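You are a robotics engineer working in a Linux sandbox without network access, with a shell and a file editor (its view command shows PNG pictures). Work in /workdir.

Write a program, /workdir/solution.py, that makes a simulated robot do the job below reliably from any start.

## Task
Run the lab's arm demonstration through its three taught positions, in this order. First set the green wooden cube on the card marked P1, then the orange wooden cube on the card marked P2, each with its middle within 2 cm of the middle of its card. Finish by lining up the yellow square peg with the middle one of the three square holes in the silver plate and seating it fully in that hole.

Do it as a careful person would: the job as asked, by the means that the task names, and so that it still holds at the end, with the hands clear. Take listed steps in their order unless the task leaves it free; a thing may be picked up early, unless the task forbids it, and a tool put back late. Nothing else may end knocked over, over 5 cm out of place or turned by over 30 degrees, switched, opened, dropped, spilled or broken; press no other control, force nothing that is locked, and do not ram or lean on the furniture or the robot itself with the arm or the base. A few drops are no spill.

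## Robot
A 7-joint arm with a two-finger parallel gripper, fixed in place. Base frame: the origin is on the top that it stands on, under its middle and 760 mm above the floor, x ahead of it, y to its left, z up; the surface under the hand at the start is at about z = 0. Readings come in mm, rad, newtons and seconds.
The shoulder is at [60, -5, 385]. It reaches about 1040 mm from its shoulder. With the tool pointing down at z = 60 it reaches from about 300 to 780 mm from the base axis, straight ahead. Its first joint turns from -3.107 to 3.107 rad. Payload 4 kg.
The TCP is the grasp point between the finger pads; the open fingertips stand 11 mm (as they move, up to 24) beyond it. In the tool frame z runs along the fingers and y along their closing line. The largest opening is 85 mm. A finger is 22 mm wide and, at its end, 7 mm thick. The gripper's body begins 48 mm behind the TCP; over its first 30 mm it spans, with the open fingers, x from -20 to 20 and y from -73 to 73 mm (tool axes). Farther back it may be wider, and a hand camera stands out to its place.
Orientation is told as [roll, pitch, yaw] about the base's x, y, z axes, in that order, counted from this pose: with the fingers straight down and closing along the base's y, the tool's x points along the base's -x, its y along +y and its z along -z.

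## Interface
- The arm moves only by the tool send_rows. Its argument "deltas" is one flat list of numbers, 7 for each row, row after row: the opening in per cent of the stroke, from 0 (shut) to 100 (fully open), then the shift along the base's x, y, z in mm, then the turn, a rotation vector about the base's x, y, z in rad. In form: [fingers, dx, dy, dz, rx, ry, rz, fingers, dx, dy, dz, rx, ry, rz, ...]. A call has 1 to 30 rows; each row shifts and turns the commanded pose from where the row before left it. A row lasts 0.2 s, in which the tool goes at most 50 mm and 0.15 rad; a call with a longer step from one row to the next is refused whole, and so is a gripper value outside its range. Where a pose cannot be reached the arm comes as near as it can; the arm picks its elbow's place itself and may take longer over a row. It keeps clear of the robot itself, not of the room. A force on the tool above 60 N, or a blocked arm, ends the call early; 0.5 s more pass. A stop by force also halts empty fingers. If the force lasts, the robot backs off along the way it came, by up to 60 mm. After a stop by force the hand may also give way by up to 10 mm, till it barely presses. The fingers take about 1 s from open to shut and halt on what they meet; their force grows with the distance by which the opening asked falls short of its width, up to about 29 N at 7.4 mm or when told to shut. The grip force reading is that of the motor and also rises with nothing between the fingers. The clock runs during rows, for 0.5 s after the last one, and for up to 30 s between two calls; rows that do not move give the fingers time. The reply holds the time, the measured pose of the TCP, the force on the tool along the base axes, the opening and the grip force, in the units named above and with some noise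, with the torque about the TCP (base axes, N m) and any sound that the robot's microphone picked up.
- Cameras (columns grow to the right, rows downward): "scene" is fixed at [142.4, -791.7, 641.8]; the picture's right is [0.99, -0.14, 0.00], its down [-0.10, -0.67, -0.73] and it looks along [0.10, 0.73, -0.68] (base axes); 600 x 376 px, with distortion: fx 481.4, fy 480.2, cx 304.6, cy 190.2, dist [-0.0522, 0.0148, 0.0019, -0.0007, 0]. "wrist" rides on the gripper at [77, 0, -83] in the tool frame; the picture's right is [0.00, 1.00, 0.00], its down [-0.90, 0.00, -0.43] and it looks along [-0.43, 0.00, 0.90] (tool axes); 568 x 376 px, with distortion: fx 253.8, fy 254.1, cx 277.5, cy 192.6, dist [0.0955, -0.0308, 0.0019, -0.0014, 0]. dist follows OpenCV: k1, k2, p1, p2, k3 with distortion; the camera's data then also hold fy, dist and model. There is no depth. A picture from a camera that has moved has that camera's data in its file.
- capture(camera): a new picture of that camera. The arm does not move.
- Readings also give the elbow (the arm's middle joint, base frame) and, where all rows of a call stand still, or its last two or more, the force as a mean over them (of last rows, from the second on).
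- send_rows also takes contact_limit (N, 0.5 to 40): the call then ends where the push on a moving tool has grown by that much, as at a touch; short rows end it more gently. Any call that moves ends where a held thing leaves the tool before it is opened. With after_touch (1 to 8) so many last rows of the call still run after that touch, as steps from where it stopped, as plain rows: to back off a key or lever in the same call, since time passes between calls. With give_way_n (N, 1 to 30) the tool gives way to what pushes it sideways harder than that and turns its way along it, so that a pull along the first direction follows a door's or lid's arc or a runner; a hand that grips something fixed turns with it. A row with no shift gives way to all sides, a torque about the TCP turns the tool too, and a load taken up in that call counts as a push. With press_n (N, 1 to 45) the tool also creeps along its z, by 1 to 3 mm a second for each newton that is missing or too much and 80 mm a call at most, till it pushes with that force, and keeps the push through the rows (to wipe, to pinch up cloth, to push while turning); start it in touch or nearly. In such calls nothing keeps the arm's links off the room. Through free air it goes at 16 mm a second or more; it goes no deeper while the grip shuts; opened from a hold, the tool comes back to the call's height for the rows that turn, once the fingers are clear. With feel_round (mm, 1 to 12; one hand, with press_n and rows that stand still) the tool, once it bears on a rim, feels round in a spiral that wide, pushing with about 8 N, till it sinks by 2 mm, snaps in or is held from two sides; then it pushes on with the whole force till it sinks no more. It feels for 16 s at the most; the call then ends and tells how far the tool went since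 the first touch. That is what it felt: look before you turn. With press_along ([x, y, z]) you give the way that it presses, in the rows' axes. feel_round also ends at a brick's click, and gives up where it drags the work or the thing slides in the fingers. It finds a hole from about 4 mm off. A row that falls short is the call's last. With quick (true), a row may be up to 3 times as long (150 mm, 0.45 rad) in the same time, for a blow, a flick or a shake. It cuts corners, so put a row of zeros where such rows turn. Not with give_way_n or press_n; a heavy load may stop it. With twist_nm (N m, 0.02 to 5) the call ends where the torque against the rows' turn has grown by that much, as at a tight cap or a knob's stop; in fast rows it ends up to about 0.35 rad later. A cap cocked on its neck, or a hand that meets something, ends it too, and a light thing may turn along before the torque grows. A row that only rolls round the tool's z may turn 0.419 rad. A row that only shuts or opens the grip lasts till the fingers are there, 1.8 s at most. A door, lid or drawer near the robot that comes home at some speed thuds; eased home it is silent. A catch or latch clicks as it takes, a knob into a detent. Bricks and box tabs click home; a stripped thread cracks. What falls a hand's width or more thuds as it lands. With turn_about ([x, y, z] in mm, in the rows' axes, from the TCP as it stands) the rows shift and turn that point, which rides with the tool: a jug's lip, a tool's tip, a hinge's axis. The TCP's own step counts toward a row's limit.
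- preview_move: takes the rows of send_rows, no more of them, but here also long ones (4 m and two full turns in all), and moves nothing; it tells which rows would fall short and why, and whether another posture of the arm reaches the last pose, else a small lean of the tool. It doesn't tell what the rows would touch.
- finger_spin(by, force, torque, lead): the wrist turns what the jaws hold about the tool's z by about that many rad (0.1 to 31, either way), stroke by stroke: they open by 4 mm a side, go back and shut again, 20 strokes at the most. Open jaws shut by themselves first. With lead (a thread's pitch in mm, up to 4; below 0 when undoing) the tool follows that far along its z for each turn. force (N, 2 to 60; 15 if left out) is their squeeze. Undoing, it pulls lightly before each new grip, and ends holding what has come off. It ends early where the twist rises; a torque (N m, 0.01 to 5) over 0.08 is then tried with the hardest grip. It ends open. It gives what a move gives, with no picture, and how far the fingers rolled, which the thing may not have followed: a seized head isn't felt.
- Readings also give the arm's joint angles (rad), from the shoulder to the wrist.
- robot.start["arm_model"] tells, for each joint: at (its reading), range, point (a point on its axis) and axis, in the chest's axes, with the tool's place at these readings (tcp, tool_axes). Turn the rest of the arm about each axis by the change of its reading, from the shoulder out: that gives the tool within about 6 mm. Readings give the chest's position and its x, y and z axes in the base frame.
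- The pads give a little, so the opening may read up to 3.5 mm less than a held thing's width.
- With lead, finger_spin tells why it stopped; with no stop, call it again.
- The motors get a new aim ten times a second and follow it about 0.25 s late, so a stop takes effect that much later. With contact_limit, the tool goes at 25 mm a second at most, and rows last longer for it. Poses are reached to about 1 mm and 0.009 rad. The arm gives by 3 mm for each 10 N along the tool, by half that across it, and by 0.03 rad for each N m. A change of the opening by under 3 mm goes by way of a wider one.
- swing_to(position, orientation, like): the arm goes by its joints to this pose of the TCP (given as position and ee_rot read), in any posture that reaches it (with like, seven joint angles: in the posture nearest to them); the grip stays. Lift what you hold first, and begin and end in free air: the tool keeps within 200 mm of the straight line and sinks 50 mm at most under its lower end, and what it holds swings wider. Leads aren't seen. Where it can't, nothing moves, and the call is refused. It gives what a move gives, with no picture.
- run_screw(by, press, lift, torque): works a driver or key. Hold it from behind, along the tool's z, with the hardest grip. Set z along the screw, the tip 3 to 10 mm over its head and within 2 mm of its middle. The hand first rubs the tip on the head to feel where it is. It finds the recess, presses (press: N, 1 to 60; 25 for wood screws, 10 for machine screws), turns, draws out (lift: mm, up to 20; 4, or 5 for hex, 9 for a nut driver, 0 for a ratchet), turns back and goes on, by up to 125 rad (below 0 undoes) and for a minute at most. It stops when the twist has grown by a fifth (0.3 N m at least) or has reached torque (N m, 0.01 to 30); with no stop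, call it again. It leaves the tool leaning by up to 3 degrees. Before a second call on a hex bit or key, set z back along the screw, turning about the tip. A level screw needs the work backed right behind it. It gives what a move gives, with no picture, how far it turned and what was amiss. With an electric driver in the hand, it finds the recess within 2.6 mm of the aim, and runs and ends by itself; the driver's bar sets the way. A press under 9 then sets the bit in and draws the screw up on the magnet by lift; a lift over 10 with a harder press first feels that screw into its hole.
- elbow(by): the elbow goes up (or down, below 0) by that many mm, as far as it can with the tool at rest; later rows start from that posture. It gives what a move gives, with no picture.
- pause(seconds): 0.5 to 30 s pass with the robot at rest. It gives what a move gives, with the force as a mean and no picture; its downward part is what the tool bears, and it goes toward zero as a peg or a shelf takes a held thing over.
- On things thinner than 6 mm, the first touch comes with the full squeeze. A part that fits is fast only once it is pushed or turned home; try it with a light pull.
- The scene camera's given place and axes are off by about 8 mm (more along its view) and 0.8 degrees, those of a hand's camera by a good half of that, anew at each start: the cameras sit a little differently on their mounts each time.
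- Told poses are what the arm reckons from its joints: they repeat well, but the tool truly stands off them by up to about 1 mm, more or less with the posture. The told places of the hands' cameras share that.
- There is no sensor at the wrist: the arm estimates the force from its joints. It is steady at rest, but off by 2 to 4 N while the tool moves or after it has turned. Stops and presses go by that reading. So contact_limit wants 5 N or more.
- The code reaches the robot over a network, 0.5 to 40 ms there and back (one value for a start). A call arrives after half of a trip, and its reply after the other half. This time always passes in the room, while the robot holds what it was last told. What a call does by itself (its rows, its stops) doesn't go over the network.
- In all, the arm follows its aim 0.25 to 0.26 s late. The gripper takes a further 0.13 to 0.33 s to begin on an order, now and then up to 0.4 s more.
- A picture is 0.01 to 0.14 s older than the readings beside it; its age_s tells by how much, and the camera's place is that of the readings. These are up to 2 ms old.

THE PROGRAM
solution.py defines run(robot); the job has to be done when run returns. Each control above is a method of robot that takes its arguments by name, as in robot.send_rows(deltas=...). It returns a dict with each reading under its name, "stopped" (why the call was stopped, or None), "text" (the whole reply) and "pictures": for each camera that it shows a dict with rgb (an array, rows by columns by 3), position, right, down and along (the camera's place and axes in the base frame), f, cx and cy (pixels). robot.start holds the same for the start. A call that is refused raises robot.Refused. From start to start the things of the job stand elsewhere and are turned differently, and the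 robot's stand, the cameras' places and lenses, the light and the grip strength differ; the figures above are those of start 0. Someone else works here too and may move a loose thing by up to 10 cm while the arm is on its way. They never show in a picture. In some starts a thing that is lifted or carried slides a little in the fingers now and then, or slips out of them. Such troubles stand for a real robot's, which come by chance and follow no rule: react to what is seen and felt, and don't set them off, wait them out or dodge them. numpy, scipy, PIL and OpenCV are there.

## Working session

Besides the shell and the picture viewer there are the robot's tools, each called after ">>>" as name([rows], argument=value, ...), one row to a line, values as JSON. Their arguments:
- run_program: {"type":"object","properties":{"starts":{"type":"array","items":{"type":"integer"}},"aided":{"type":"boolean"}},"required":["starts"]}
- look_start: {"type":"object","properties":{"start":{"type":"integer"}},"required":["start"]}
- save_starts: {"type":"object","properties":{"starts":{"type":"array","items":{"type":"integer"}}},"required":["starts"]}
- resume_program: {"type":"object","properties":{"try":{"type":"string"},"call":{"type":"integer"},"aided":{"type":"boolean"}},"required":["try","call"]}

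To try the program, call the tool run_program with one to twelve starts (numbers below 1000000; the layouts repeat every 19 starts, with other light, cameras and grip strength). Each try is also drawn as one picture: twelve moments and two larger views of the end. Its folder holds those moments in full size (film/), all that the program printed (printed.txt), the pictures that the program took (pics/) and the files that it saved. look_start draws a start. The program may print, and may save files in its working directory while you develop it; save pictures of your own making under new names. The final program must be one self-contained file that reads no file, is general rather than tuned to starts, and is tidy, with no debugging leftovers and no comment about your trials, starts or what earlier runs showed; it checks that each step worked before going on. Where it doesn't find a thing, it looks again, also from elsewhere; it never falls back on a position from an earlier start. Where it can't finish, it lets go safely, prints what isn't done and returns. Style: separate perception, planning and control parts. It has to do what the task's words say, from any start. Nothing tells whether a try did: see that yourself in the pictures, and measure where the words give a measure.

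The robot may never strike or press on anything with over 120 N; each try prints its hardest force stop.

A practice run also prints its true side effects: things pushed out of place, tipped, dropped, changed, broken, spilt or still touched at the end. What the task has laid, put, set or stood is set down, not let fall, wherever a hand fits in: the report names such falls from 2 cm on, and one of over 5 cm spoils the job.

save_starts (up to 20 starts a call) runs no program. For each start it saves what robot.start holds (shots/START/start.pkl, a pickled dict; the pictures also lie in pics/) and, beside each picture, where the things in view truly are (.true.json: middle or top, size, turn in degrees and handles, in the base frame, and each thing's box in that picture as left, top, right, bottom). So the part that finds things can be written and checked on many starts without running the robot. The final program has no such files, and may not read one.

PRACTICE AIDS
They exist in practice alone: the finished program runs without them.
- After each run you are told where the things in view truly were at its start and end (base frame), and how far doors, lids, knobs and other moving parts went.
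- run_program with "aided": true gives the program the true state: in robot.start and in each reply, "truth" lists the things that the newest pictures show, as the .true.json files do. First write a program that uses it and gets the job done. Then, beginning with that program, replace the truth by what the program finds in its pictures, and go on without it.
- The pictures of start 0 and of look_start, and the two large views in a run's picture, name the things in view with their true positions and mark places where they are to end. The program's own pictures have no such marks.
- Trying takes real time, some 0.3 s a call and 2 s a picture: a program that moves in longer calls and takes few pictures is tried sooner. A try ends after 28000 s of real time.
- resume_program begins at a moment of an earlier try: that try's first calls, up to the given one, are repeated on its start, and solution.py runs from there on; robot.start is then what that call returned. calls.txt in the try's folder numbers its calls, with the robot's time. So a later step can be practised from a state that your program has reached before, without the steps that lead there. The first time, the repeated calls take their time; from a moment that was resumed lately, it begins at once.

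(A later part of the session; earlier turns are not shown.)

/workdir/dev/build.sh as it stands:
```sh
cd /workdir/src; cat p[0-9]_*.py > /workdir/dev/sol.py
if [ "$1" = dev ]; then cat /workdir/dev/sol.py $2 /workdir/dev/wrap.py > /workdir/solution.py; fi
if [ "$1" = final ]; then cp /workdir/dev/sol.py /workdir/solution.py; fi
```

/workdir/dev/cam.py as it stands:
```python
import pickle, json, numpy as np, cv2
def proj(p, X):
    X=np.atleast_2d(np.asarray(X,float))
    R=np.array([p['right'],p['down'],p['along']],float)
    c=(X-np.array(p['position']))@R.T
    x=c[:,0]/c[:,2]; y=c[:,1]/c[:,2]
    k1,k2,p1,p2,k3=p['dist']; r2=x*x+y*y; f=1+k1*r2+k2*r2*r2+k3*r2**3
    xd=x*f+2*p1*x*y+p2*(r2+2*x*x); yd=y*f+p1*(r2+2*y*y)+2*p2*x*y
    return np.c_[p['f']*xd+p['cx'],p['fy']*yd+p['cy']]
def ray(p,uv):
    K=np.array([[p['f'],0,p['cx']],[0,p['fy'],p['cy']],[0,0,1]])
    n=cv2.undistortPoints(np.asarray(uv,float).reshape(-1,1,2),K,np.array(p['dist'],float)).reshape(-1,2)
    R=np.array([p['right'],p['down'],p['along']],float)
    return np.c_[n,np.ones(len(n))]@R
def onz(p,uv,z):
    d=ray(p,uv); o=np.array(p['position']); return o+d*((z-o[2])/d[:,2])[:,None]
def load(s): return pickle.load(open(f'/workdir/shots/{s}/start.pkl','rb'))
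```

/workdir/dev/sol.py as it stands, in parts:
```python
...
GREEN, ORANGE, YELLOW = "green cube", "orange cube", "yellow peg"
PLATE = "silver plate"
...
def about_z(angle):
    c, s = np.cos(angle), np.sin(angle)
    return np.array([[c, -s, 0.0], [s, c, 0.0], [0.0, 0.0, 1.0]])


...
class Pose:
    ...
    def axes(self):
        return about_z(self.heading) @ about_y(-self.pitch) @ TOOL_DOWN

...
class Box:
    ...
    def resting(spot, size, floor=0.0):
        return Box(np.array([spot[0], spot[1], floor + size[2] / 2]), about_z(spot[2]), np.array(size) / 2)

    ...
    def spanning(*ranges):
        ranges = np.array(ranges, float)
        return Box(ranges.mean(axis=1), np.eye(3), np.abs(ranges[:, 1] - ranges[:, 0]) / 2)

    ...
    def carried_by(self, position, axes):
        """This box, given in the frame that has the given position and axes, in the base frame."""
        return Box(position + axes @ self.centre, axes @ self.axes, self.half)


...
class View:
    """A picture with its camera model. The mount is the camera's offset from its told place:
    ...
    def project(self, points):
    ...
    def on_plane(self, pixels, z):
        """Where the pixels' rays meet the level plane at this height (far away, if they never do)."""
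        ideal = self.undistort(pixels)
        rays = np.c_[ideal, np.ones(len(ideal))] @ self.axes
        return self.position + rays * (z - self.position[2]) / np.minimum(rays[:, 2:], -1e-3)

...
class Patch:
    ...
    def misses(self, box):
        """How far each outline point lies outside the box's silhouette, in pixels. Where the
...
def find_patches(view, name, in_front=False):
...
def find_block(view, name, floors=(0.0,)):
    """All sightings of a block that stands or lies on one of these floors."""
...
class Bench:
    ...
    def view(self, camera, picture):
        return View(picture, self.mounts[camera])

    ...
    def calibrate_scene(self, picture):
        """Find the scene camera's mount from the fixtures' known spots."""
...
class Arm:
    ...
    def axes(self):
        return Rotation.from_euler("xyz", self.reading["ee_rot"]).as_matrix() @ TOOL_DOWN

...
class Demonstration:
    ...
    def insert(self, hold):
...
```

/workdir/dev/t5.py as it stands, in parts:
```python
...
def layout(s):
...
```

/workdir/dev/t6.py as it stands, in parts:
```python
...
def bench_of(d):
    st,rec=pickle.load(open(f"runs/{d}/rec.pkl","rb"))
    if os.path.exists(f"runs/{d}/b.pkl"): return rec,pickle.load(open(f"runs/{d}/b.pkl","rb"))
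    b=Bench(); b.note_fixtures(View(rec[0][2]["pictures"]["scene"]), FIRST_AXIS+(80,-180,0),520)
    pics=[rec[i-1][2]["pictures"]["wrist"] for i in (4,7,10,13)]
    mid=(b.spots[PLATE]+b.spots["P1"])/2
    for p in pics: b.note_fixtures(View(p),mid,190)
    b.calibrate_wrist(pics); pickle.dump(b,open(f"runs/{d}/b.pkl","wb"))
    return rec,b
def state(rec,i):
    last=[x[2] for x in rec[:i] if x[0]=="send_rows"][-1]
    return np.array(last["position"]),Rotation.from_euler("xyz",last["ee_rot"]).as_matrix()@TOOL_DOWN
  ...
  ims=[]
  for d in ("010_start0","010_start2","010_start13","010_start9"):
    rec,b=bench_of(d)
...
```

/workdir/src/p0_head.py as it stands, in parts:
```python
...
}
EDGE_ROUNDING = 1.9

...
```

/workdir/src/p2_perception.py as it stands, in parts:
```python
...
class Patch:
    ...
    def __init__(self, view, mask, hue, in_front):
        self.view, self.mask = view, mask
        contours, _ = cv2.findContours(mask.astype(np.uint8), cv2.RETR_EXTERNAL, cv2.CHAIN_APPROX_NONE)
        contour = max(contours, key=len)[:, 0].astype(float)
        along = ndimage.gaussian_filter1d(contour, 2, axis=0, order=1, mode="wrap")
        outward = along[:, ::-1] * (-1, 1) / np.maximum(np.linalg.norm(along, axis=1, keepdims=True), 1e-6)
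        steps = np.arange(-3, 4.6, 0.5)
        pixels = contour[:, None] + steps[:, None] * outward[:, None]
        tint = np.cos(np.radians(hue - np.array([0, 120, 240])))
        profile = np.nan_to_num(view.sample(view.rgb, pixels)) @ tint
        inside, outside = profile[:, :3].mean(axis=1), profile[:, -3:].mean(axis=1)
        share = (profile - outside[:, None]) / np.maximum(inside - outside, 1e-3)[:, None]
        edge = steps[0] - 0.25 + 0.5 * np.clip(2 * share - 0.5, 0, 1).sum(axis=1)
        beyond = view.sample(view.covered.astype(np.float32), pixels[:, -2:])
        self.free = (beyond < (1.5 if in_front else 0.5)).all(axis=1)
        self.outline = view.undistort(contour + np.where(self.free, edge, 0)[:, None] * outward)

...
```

View /workdir/dev/held.png

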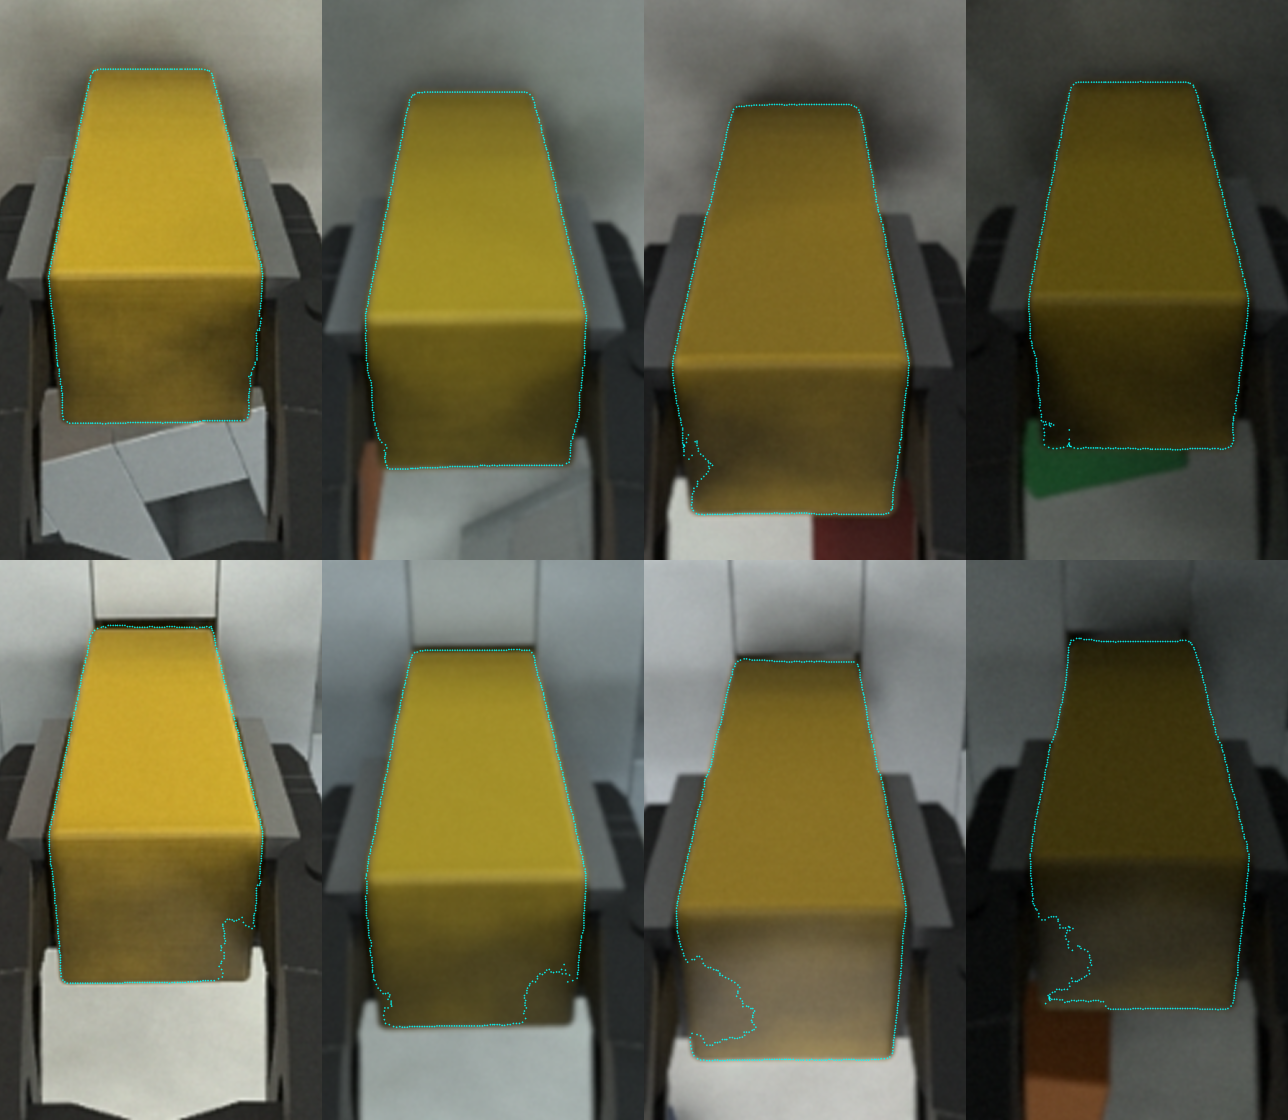

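```bash
cd /workdir; cat > dev/t8.py <<'E'
import sys; sys.path.insert(0,'dev')
from t6 import *
import sol
def fitshape(items, size, free):
    # items: (patch, spot)
    def errs(x):
        w,l,r,off=[size[k]+(x[free.index(k)] if k in free else 0) for k in range(4)]
        sol.EDGE_ROUNDING=r
        out=[]
        for j,(ps,spot) in enumerate(items):
            box=Box.resting(spot+x[len(free)+3*j:len(free)+3*j+3]*(1,1,0.02),(w,w,l))
            for p in ps: out.append(np.where(p.free,p.misses(box)-off,0))
        return np.concatenate(out)
    res=least_squares(errs,np.zeros(len(free)+3*len(items)),loss="cauchy",f_scale=0.4,diff_step=None)
    sol.EDGE_ROUNDING=1.9
    return [round(size[k]+(res.x[free.index(k)] if k in free else 0),2) for k in range(4)], np.median(np.abs(res.fun)).round(3)
for d in ("010_start0","010_start2","010_start13","010_start9"):
    rec,b=bench_of(d)
    items=[]
    for i in (16,21):
        v=b.view("wrist",rec[i-1][2]["pictures"]["wrist"])
        s=find_block(v,YELLOW)
        if not s: print("none",i); continue
        p=max(find_patches(v,YELLOW,True),key=lambda p:p.mask.sum())
        items.append(([p],np.r_[s[0].box.centre[:2],s[0].box.yaw])); print(d,i,s[0].box.centre,s[0].misfit)
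    for free in ([],[3],[0,1,2],[1,2,3],[0,1,2,3]):
        print(d,free,fitshape(items,(30,75,1.9,0),free))
E
python3 dev/t8.py; python3 -c "
import json;T=json.load(open('/workdir/shots/0/pics/000_scene.true.json')); T=T['things'] if isinstance(T,dict) else T
for t in T: print(t)" | head -8
```

```text
010_start0 16 [ 375.44 -354.78   37.5 ] 0.41484666302985324
010_start0 21 [ 375.3  -355.42   37.5 ] 1.1753864009788217
010_start0 [] ([30, 75, 1.9, 0], np.float64(0.366))
010_start0 [3] ([30, 75, 1.9, np.float64(0.57)], np.float64(0.247))
010_start0 [0, 1, 2] ([np.float64(29.49), np.float64(74.07), np.float64(-0.06), 0], np.float64(0.122))
010_start0 [1, 2, 3] ([30, np.float64(74.36), np.float64(0.39), np.float64(-0.28)], np.float64(0.122))
010_start0 [0, 1, 2, 3] ([np.float64(29.55), np.float64(74.11), np.float64(-0.01), np.float64(-0.04)], np.float64(0.121))
010_start2 16 [ 391.06 -309.65   37.5 ] 0.3544328499310459
010_start2 21 [ 390.11 -309.62   37.5 ] 1.398537673142948
010_start2 [] ([30, 75, 1.9, 0], np.float64(0.382))
010_start2 [3] ([30, 75, 1.9, np.float64(0.57)], np.float64(0.33))
010_start2 [0, 1, 2] ([np.float64(29.42), np.float64(74.13), np.float64(-0.14), 0], np.float64(0.137))
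010_start2 [1, 2, 3] ([30, np.float64(74.47), np.float64(0.27), np.float64(-0.43)], np.float64(0.14))
010_start2 [0, 1, 2, 3] ([np.float64(30.02), np.float64(74.48), np.float64(0.29), np.float64(-0.44)], np.float64(0.14))
010_start13 16 [ 394.47 -271.28   37.5 ] 0.48576108953676883
010_start13 21 [ 394.46 -270.56   37.5 ] 1.367877025935535
010_start13 [] ([30, 75, 1.9, 0], np.float64(0.528))
010_start13 [3] ([30, 75, 1.9, np.float64(0.66)], np.float64(0.336))
010_start13 [0, 1, 2] ([np.float64(29.53), np.float64(74.18), np.float64(0.15), 0], np.float64(0.174))
010_start13 [1, 2, 3] ([30, np.float64(74.46), np.float64(0.48), np.float64(-0.36)], np.float64(0.173))
010_start13 [0, 1, 2, 3] ([np.float64(29.78), np.float64(74.33), np.float64(0.31), np.float64(-0.21)], np.float64(0.173))
010_start9 16 [ 316.8  -335.05   37.5 ] 0.48135940653612175
010_start9 21 [ 316.55 -335.38   37.5 ] 0.9818629299515685
010_start9 [] ([30, 75, 1.9, 0], np.float64(0.478))
010_start9 [3] ([30, 75, 1.9, np.float64(0.49)], np.float64(0.265))
010_start9 [0, 1, 2] ([np.float64(29.81), np.float64(73.69), np.float64(0.08), 0], np.float64(0.158))
010_start9 [1, 2, 3] ([30, np.float64(73.77), np.float64(0.33), np.float64(-0.01)], np.float64(0.159))
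010_start9 [0, 1, 2, 3] ([np.float64(29.2), np.float64(73.31), np.float64(-0.38), np.float64(0.42)], np.float64(0.14))
{'name': 'wooden cube', 'centre': [192.0, -57.0, 20.0], 'size': [40.0, 40.0, 40.0], 'yaw': -145.0, 'tilt': 0, 'foot_top_z': [0.0, 40.0], 'box': [267, 150, 295, 182]}
{'name': 'first taught point', 'top': [74.0, -265.0, 0.0], 'size': [74.0, 74.0], 'yaw': -45.0}
{'name': 'wooden cube', 'centre': [302.0, -323.0, 20.0], 'size': [40.0, 40.0, 40.0], 'yaw': -85.0, 'tilt': 0, 'foot_top_z': [0.0, 40.0], 'box': [349, 245, 381, 282]}
{'name': 'second taught point', 'top': [145.0, -336.0, 0.0], 'size': [74.0, 74.0], 'yaw': -45.0}
{'name': 'square peg', 'centre': [375.0, -355.0, 38.0], 'size': [30.0, 30.0, 75.0], 'yaw': 116.0, 'tilt': 0, 'foot_top_z': [0.0, 75.0], 'box': [398, 242, 431, 290]}
{'name': 'medium square hole', 'top': [280.0, -421.0, 6.0], 'size': [30.0, 30.0], 'yaw': -45.0}
{'name': 'square peg', 'centre': [494.0, -305.0, 38.0], 'size': [36.0, 36.0, 75.0], 'yaw': -40.0, 'tilt': 0, 'foot_top_z': [0.0, 75.0], 'box': [454, 211, 491, 260]}
{'name': 'square peg', 'centre': [395.0, -206.0, 38.0], 'size': [24.0, 24.0, 75.0], 'yaw': -54.0, 'tilt': 0, 'foot_top_z': [0.0, 75.0], 'box': [389, 180, 412, 222]}
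```

```bash
cd /workdir; sed -i 's/for free in (\[\],\[3\],\[0,1,2\],\[1,2,3\],\[0,1,2,3\])/for free in ([2],[2,3],[1,2])/' dev/t8.py; cat >> dev/t8.py <<'E'
for d,name,ii in (("009_start13",GREEN,(16,21)),("009_start13",ORANGE,(39,44)),("009_start0",GREEN,(27,32)),("009_start0",ORANGE,(48,53))):
    rec,b=bench_of(d); items=[]
    for i in ii:
        v=b.view("wrist",rec[i-1][2]["pictures"]["wrist"])
        s=find_block(v,name)
        if not s: print("none",i); continue
        p=max(find_patches(v,name,True),key=lambda p:p.mask.sum())
        items.append(([p],np.r_[s[0].box.centre[:2],s[0].box.yaw]))
    for free in ([2],[2,3],[1,2]):
        print(d,name,free,fitshape(items,(40,40,1.9,0),free))
E
python3 dev/t8.py | sed 's/np.float64//g'
```

```text
010_start0 16 [ 375.44 -354.78   37.5 ] 0.41484666302985324
010_start0 21 [ 375.3  -355.42   37.5 ] 1.1753864009788217
010_start0 [2] ([30, 75, (1.01), 0], (0.195))
010_start0 [2, 3] ([30, 75, (0.61), (-0.4)], (0.145))
010_start0 [1, 2] ([30, (74.25), (0.59), 0], (0.136))
010_start2 16 [ 391.06 -309.65   37.5 ] 0.3544328499310459
010_start2 21 [ 390.11 -309.62   37.5 ] 1.398537673142948
010_start2 [2] ([30, 75, (0.98), 0], (0.24))
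010_start2 [2, 3] ([30, 75, (0.47), (-0.53)], (0.194))
010_start2 [1, 2] ([30, (74.35), (0.58), 0], (0.194))
010_start13 16 [ 394.47 -271.28   37.5 ] 0.48576108953676883
010_start13 21 [ 394.46 -270.56   37.5 ] 1.367877025935535
010_start13 [2] ([30, 75, (1.15), 0], (0.236))
010_start13 [2, 3] ([30, 75, (0.75), (-0.43)], (0.252))
010_start13 [1, 2] ([30, (74.4), (0.73), 0], (0.228))
010_start9 16 [ 316.8  -335.05   37.5 ] 0.48135940653612175
010_start9 21 [ 316.55 -335.38   37.5 ] 0.9818629299515685
010_start9 [2] ([30, 75, (0.99), 0], (0.277))
010_start9 [2, 3] ([30, 75, (0.85), (-0.13)], (0.271))
010_start9 [1, 2] ([30, (73.77), (0.33), 0], (0.159))
009_start13 green cube [2] ([40, 40, (1.54), 0], (0.17))
009_start13 green cube [2, 3] ([40, 40, (0.91), (-0.54)], (0.167))
009_start13 green cube [1, 2] ([40, (41.58), (2.39), 0], (0.17))
009_start13 orange cube [2] ([40, 40, (1.54), 0], (0.246))
009_start13 orange cube [2, 3] ([40, 40, (1.12), (-0.47)], (0.211))
009_start13 orange cube [1, 2] ([40, (39.22), (0.78), 0], (0.176))
009_start0 green cube [2] ([40, 40, (1.66), 0], (0.154))
009_start0 green cube [2, 3] ([40, 40, (1.3), (-0.25)], (0.143))
009_start0 green cube [1, 2] ([40, (39.77), (1.31), 0], (0.119))
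009_start0 orange cube [2] ([40, 40, (1.44), 0], (0.175))
009_start0 orange cube [2, 3] ([40, 40, (1.05), (-0.37)], (0.161))
009_start0 orange cube [1, 2] ([40, (39.35), (0.86), 0], (0.161))
```

```bash
cd /workdir; python3 - <<'E'
p='src/p0_head.py'; s=open(p).read()
s=s.replace("EDGE_ROUNDING = 1.9","EDGE_ROUNDING = 0.8"); open(p,'w').write(s)
p='src/p2_perception.py'; s=open(p).read()
s=s.replace("edge = steps[0] - 0.25 + 0.5","edge = steps[0] + 0.15 + 0.5")
s=s.replace('''        self.free = (beyond < (1.5 if in_front else 0.5)).all(axis=1)
''','''        hull = cv2.convexHull(contour.astype(np.float32))
        dent = np.array([cv2.pointPolygonTest(hull, tuple(point), True) for point in contour])
        self.free = (beyond < (1.5 if in_front else 0.5)).all(axis=1) & (dent < 2)
''')
open(p,'w').write(s)
E
sh dev/build.sh; python3 dev/t6.py | sed 's/array//g'; cat dev/t1.py
```

```text
010_start0 21 (([ 0.71,  0.17, -0.61]), ([-0.  , -0.59, -0.25]))
010_start0 23 (([ 1.1 ,  0.85, -0.65]), ([-0.01, -0.81, -0.76]))
010_start0 25 (([ 0.79,  0.62, -0.94]), ([-0.  , -0.71, -0.6 ]))
010_start0 27 (([ 1.01,  0.92, -0.9 ]), ([-0.  , -0.66, -0.81]))
010_start0 29 (([ 0.92,  0.82, -0.74]), ([-0.  , -0.63, -0.52]))
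010_start0 31 (([ 0.9 ,  1.  , -0.92]), ([-0.  , -0.14, -0.58]))
010_start2 21 (([ 1.31, -0.76, -0.46]), ([-0.  , -0.51, -0.47]))
010_start2 23 (([ 1.4 ,  0.09, -0.76]), ([-0.  , -1.07, -0.53]))
010_start2 25 (([ 1.57,  0.18, -0.22]), ([-0.  , -0.85, -0.59]))
010_start2 27 (([ 1.44,  0.16, -0.58]), ([-0.  , -0.71, -0.48]))
010_start2 29 (([ 1.88, -0.42, -0.33]), ([ 0.  , -0.61,  0.22]))
010_start2 31 (([ 1.69, -0.27, -0.85]), ([-0.  , -0.55, -0.15]))
010_start13 21 (([ 0.1 ,  0.68, -0.77]), ([ 0.02, -0.48,  5.18]))
010_start13 23 (([ 0.42,  1.12, -0.37]), ([ 0. , -1.3,  0.3]))
010_start13 25 (([ 0.62,  1.06, -0.44]), ([-0.  , -1.18, -0.18]))
010_start13 27 (([0.68, 1.04, 1.5 ]), ([ 0.  , -1.25,  0.34]))
010_start13 29 None
010_start13 31 (([0.75, 1.09, 1.79]), ([ 0.  , -1.29,  0.04]))
010_start9 21 (([ 1.25,  1.31, -0.65]), ([-0.01, -0.83, -0.82]))
010_start9 23 (([ 0.96, -0.57, -0.31]), ([-0.  , -1.23, -0.11]))
010_start9 25 (([ 1.04, -0.52, -0.07]), ([ 0.  , -0.94,  0.22]))
010_start9 27 (([ 1.06, -1.09,  0.01]), ([ 0.  , -0.89,  0.14]))
010_start9 29 (([ 0.68, -0.17, -0.41]), ([ 0.01, -1.23,  0.97]))
010_start9 31 (([ 0.69, -0.01, -0.68]), ([ 0.01, -1.46,  0.89]))
import sys,time,json
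np_=__import__("numpy"); np_.set_printoptions(suppress=True,linewidth=150)
from sol import *
from cam import load
from e import names
M={'green':GREEN,'orange':ORANGE,'yellow':YELLOW,'red':'red peg','blue':'blue peg'}
t0=time.time(); errs={'scene':[],'wrist':[]}
for s in range(38):
    d=load(s); T=names(json.load(open(f'/workdir/shots/{s}/pics/000_wrist.true.json'))['things']); T.update(names(json.load(open(f'/workdir/shots/{s}/pics/000_scene.true.json'))['things']))
    for cam in ('scene','wrist'):
        v=View(d['pictures'][cam])
        for k,t in T.items():
            S=find_block(v,M[k]); ok=False
            for x in S:
                e=flat_distance(x.box.centre,t['centre']); ye=np.degrees(wrap(x.box.yaw-np.radians(t['yaw']),np.pi/2))
                if e>40 or abs(x.box.top-t['size'][2])>1: print(s,cam,k,'FALSE',x.box.centre.round(),'misfit %.2f shown %.2f doubt %.1f e %.0f'%(x.misfit,x.shown,x.doubt,e))
                else: ok=True; errs[cam].append((e,abs(ye),x.misfit,x.shown,x.doubt))
            if not ok and cam=='scene' and k in('green','orange','yellow'): print(s,cam,k,'MISSED')
for c in errs: print(c,len(errs[c]));print(np.percentile(errs[c],[0,5,50,95,100],axis=0).round(2))
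print(time.time()-t0)
```

```bash
cd /workdir; cat > dev/t9.py <<'E'
import sys; sys.path.insert(0,'dev')
from t6 import *
for d in ("010_start9","010_start0"):
    rec,b=bench_of(d)
    for i,(n,kw,r) in enumerate(rec,1):
        if n=="capture" and "wrist" in r["pictures"]:
            v=View(r["pictures"]["wrist"]); pos,axes=state(rec,i)
            print(d,i,((v.position-pos)@axes).round(2),(v.axes@axes)[[0,2]].round(4).ravel(), r["pictures"]["wrist"].get("age_s"))
print(r.keys(), rec[3][2]["text"])
E
python3 dev/t9.py; cd dev; python3 t1.py
```

```text
010_start9 4 [ 76.38   0.16 -83.4 ] [-0.    1.    0.   -0.43 -0.    0.9 ] 0.118
010_start9 7 [ 76.09   0.18 -83.64] [-0.    1.    0.   -0.43 -0.    0.9 ] 0.122
010_start9 10 [ 76.28  -0.54 -83.42] [-0.    1.    0.   -0.43 -0.    0.9 ] 0.121
010_start9 13 [ 77.25  -0.42 -83.66] [-0.    1.   -0.   -0.43  0.    0.9 ] 0.107
010_start9 16 [ 76.4   -0.82 -83.85] [-0.    1.   -0.   -0.43 -0.    0.9 ] 0.112
010_start9 21 [ 76.7   -0.37 -83.45] [-0.    1.   -0.   -0.43  0.    0.9 ] 0.118
010_start9 23 [ 76.76  -0.48 -83.55] [-0.    1.   -0.   -0.43 -0.    0.9 ] 0.112
010_start9 25 [ 76.67  -0.33 -83.5 ] [-0.    1.    0.   -0.43 -0.    0.9 ] 0.112
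010_start9 27 [ 76.78  -0.98 -83.57] [-0.    1.   -0.   -0.43 -0.    0.9 ] 0.102
010_start9 29 [ 76.31   0.18 -83.57] [-0.    1.    0.   -0.43 -0.    0.9 ] 0.124
010_start9 31 [ 76.17   0.32 -83.68] [-0.    1.    0.   -0.43 -0.    0.9 ] 0.102
010_start9 38 [ 76.32   0.06 -83.85] [-0.    1.    0.   -0.43 -0.    0.9 ] 0.123
010_start9 42 [ 76.04  -0.12 -83.6 ] [-0.    1.    0.   -0.43 -0.    0.9 ] 0.12
010_start0 4 [ 75.67   0.11 -83.6 ] [-0.    1.   -0.   -0.43  0.    0.9 ] 0.021
010_start0 7 [ 75.93  -0.42 -83.55] [-0.    1.   -0.   -0.43  0.    0.9 ] 0.025
010_start0 10 [ 76.6   -0.91 -83.65] [-0.    1.   -0.   -0.43  0.    0.9 ] 0.017
010_start0 13 [ 77.81  -0.53 -83.76] [ 0.    1.    0.   -0.43 -0.    0.9 ] 0.02
010_start0 16 [ 77.5   0.1 -83.6] [-0.    1.    0.   -0.43 -0.    0.9 ] 0.017
010_start0 21 [ 78.02   0.27 -83.49] [-0.    1.    0.   -0.43 -0.    0.9 ] 0.021
010_start0 23 [ 78.02   0.27 -83.49] [-0.    1.    0.   -0.43 -0.    0.9 ] 0.034
010_start0 25 [ 77.76   0.03 -83.85] [-0.    1.    0.   -0.43 -0.    0.9 ] 0.032
010_start0 27 [ 77.82   0.25 -83.9 ] [-0.    1.    0.   -0.43 -0.    0.9 ] 0.02
010_start0 29 [ 77.73   0.29 -83.71] [ 0.    1.    0.   -0.43 -0.    0.9 ] 0.026
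010_start0 31 [ 77.42   0.4  -83.89] [ 0.    1.    0.   -0.43 -0.    0.9 ] 0.025
010_start0 38 [ 77.73   0.15 -83.76] [ 0.    1.    0.   -0.43 -0.    0.9 ] 0.045
010_start0 42 [ 77.73   0.01 -83.76] [ 0.    1.    0.   -0.43 -0.    0.9 ] 0.034
dict_keys(['stopped', 'text', 'taken', 'truth', 'pictures']) taken
6 scene blue FALSE [ 409. -898.   38.] misfit 0.69 shown 0.95 doubt 5.4 e 488
19 scene orange MISSED
25 wrist yellow FALSE [ 409. -361.   15.] misfit 0.18 shown 0.58 doubt 9.7 e 26
scene 165
[[ 0.38  0.02  0.11  0.6   1.12]
 [ 2.33  0.1   0.17  0.8   1.35]
 [12.91  1.17  0.28  0.92  2.13]
 [28.06  4.61  0.56  0.99  4.16]
 [34.8   8.94  0.67  1.    9.41]]
wrist 97
[[ 0.59  0.01  0.14  0.41  1.14]
 [ 1.15  0.05  0.17  0.62  1.39]
 [ 5.11  0.8   0.35  0.91  2.15]
 [12.56  5.15  0.63  0.97  9.9 ]
 [15.04 12.93  0.79  1.   35.04]]
19.937506675720215
```

```bash
cd /workdir; python3 - <<'E'
import json,collections
D=collections.defaultdict(set)
for s in range(38):
    for c in ('scene','wrist'):
        T=json.load(open(f'shots/{s}/pics/000_{c}.true.json'))['things']
        for t in T:
            if t['name'] in ('wooden cube','square peg','hex key','cross screwdriver') : continue
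            D[t['name']].add((tuple(t.get('centre',t.get('top',[]))),tuple(t.get('size',[])),t.get('yaw'),s%19 if s%19 in (3,7,8) else -1))
for k,v in D.items(): print(k,sorted(v,key=lambda x:x[3])[:6])
E
cat dev/t5.py
```

```text
first taught point [((74.0, -265.0, 0.0), (74.0, 74.0), -45.0, -1), ((110.0, -230.0, 0.0), (74.0, 74.0), -45.0, 3), ((145.0, -194.0, 0.0), (74.0, 74.0), -45.0, 7), ((4.0, -194.0, 0.0), (74.0, 74.0), -45.0, 8)]
second taught point [((145.0, -336.0, 0.0), (74.0, 74.0), -45.0, -1), ((180.0, -300.0, 0.0), (74.0, 74.0), -45.0, 3), ((216.0, -265.0, 0.0), (74.0, 74.0), -45.0, 7), ((74.0, -265.0, 0.0), (74.0, 74.0), -45.0, 8)]
medium square hole [((280.0, -421.0, 6.0), (30.0, 30.0), -45.0, -1), ((316.0, -386.0, 6.0), (30.0, 30.0), -45.0, 3), ((351.0, -351.0, 6.0), (30.0, 30.0), -45.0, 7), ((209.0, -351.0, 6.0), (30.0, 30.0), -45.0, 8)]
power supply case [((726.0, -32.0, 105.0), (129.0, 95.0, 209.0), -45.0, -1), ((726.0, -33.0, 105.0), (129.0, 95.0, 209.0), -45.0, -1), ((761.0, 3.0, 105.0), (129.0, 95.0, 209.0), -45.0, 3), ((655.0, 38.0, 105.0), (129.0, 95.0, 209.0), -45.0, 8)]
teaching arm upper jaw [((782.0, -145.0, 101.0), (), None, -1), ((782.0, -146.0, 101.0), (), None, -1), ((818.0, -110.0, 101.0), (), None, 3), ((711.0, -75.0, 101.0), (), None, 8)]
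teaching arm wrist [((842.0, -206.0, 149.0), (), None, -1), ((842.0, -205.0, 149.0), (), None, -1), ((878.0, -170.0, 149.0), (), None, 3), ((772.0, -135.0, 149.0), (), None, 8)]
teaching arm lower jaw [((803.0, -166.0, 69.0), (), None, -1), ((838.0, -130.0, 69.0), (), None, 3)]
console power switch [((519.0, -548.0, 61.0), (), None, -1), ((519.0, -549.0, 61.0), (), None, -1), ((590.0, -478.0, 61.0), (), None, 7), ((449.0, -478.0, 61.0), (), None, 8)]
whiteboard [((385.0, 301.0, 249.0), (702.0, 270.0, 497.0), -45.0, -1), ((421.0, 336.0, 249.0), (702.0, 270.0, 497.0), -45.0, 3)]
bolt [((725.0, -481.0, 23.0), (58.0, 20.0, 17.0), -45.0, -1), ((709.0, -466.0, 23.0), (58.0, 20.0, 17.0), -45.0, -1), ((711.0, -468.0, 23.0), (58.0, 20.0, 17.0), -45.0, -1), ((668.0, -348.0, 23.0), (58.0, 20.0, 17.0), -37.0, 8), ((625.0, -382.0, 23.0), (58.0, 20.0, 17.0), -45.0, 8), ((646.0, -365.0, 23.0), (58.0, 20.0, 17.0), -41.0, 8)]
servo button [((465.0, -595.0, 54.0), (), None, -1), ((536.0, -524.0, 54.0), (), None, 7)]
upright button [((501.0, -631.0, 54.0), (), None, -1), ((501.0, -632.0, 54.0), (), None, -1), ((572.0, -561.0, 54.0), (), None, 7)]
marker pen [((297.0, -834.0, 9.0), (135.0, 20.0, 18.0), -45.0, -1), ((354.0, -778.0, 9.0), (135.0, 20.0, 18.0), -45.0, -1), ((425.0, -707.0, 9.0), (135.0, 20.0, 18.0), -45.0, 7), ((368.0, -764.0, 9.0), (135.0, 20.0, 18.0), -45.0, 7)]
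run button [((537.0, -668.0, 54.0), (), None, -1), ((538.0, -668.0, 54.0), (), None, -1), ((608.0, -597.0, 54.0), (), None, 7)]
joint selector [((568.0, -603.0, 61.0), (), None, -1), ((639.0, -532.0, 61.0), (), None, 7)]
jog minus button [((610.0, -660.0, 54.0), (), None, -1)]
park button [((574.0, -704.0, 54.0), (), None, -1)]
import time,json
from sol import *
from cam import load
from e import names
np.set_printoptions(suppress=True,linewidth=150)
M={'green':GREEN,'orange':ORANGE,'yellow':YELLOW,'red':'red peg','blue':'blue peg'}
def layout(s):
    T={};F={}
    for k in (s,s+19):
        for c in ('scene','wrist'):
            TT=json.load(open(f'/workdir/shots/{k}/pics/000_{c}.true.json'))['things']; T.update(names(TT)); F.update({t['name']:t for t in TT})
    B=Bench()
    for n,k in (('P1','first taught point'),('P2','second taught point'),(PLATE,'medium square hole')):
        B.spots[n]=np.r_[F[k]['top'][:2],-np.pi/4]+(4*level(-np.pi/4) if n==PLATE else 0)
    for k,t in T.items(): B.blocks[M[k]]=Sighting(Box.resting([*t['centre'][:2],np.radians(t['yaw'])],BLOCKS[M[k]][1]),0,1,1)
    return B
if __name__=='__main__':
  for s in range(19):
    B=layout(s); start=Pose(np.array([200,-350,200.]),3.4); out=[]
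    for name,target in ((GREEN,Target(B.spots['P1'],leeway=6)),(ORANGE,Target(B.spots['P2'],leeway=6)),(YELLOW,Target(B.hole(),6,28,True))):
        t0=time.time(); obs=STAND+B.obstacles([name])
        plan=next(pick_plans(start,B.blocks[name].box,target,obs),None)
        if not plan: out.append('NONE'); continue
        path,g,on=plan
        gap=min(clearance(hand_parts(g.opening),[g.pose.backed_off(d) for d in (0,20,40)],obs),60)
        out.append('p%3.0f tw%4.1f o%2.0f gap%2.0f h%3.0f %.1fs'%(np.degrees(g.pose.pitch),twist_of(g.pose),g.opening,gap,max(p.position[2] for p in on)-g.pose.position[2],time.time()-t0))
        B.blocks[name]=Sighting(g.hold.carried_by(on[-1].position,on[-1].axes),0,1,1); start=on[-1].backed_off(85)
    print(s,' | '.join(out))
```

View /workdir/shots/8/pics/000_scene.png

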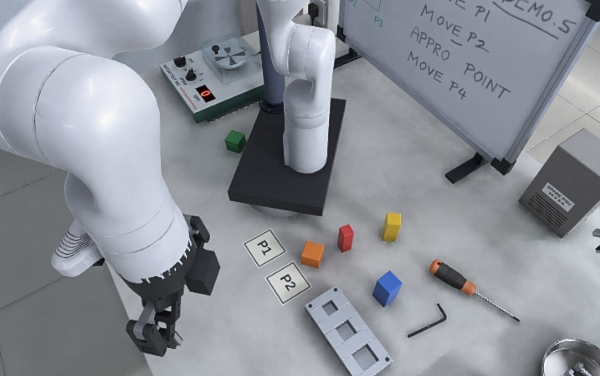

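```bash
cd /workdir/dev; cat > t10.py <<'E'
from sol import *
from cam import load
from t5 import layout
import pickle
np.set_printoptions(suppress=True,precision=0)
FIX=[Box.spanning((-790,-85),(572,600),(0,500)),Box.spanning((-150,-100),(450,720),(0,40)),Box.spanning((-775,-725),(450,720),(0,40)),
     Box.spanning((-850,-665),(35,260),(0,75)),Box.spanning((215,470),(-20,190),(0,75))]
ims=[]
for s in (8,0,7,27):
    B=layout(s%19); pic=load(s)['pictures']['scene']; B.calibrate_scene(pic); v=B.view('scene',pic)
    im=cv2.resize(pic['rgb'],None,fx=1.25,fy=1.25).copy(); sp=B.spots[PLATE]
    for b in FIX:
        c=v.project(b.carried_by(np.r_[sp[:2],0],about_z(sp[2])).corners)*1.25
        for i in range(8):
            for j in range(i):
                if bin(i^j).count('1')==1: cv2.line(im,tuple(c[i].astype(int)),tuple(c[j].astype(int)),(255,0,0),1)
    ims.append(im)
    if s==8:
        for px,z in (((195,126),0),((262,103),0),((160,65),45),((192,112),45),((238,38),45)):
            p=v.on_plane(px,z)[0]; print(p,(p-np.r_[sp[:2],0])@about_z(sp[2]))
h=min(i.shape[0] for i in ims); w=min(i.shape[1] for i in ims); ims=[i[:h,:w] for i in ims]
cv2.imwrite('held.png',np.vstack([np.hstack(ims[:2]),np.hstack(ims[2:])])[...,::-1])
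E
python3 t10.py
```

```text
[-283.  139.    0.] [-698.   -1.    0.]
[-122.  264.    0.] [-673.  201.    0.]
[-456.  328.   45.] [-954.    9.   45.]
[-284.  148.   45.] [-705.    4.   45.]
[-261.  503.   45.] [-940.  271.   45.]
```

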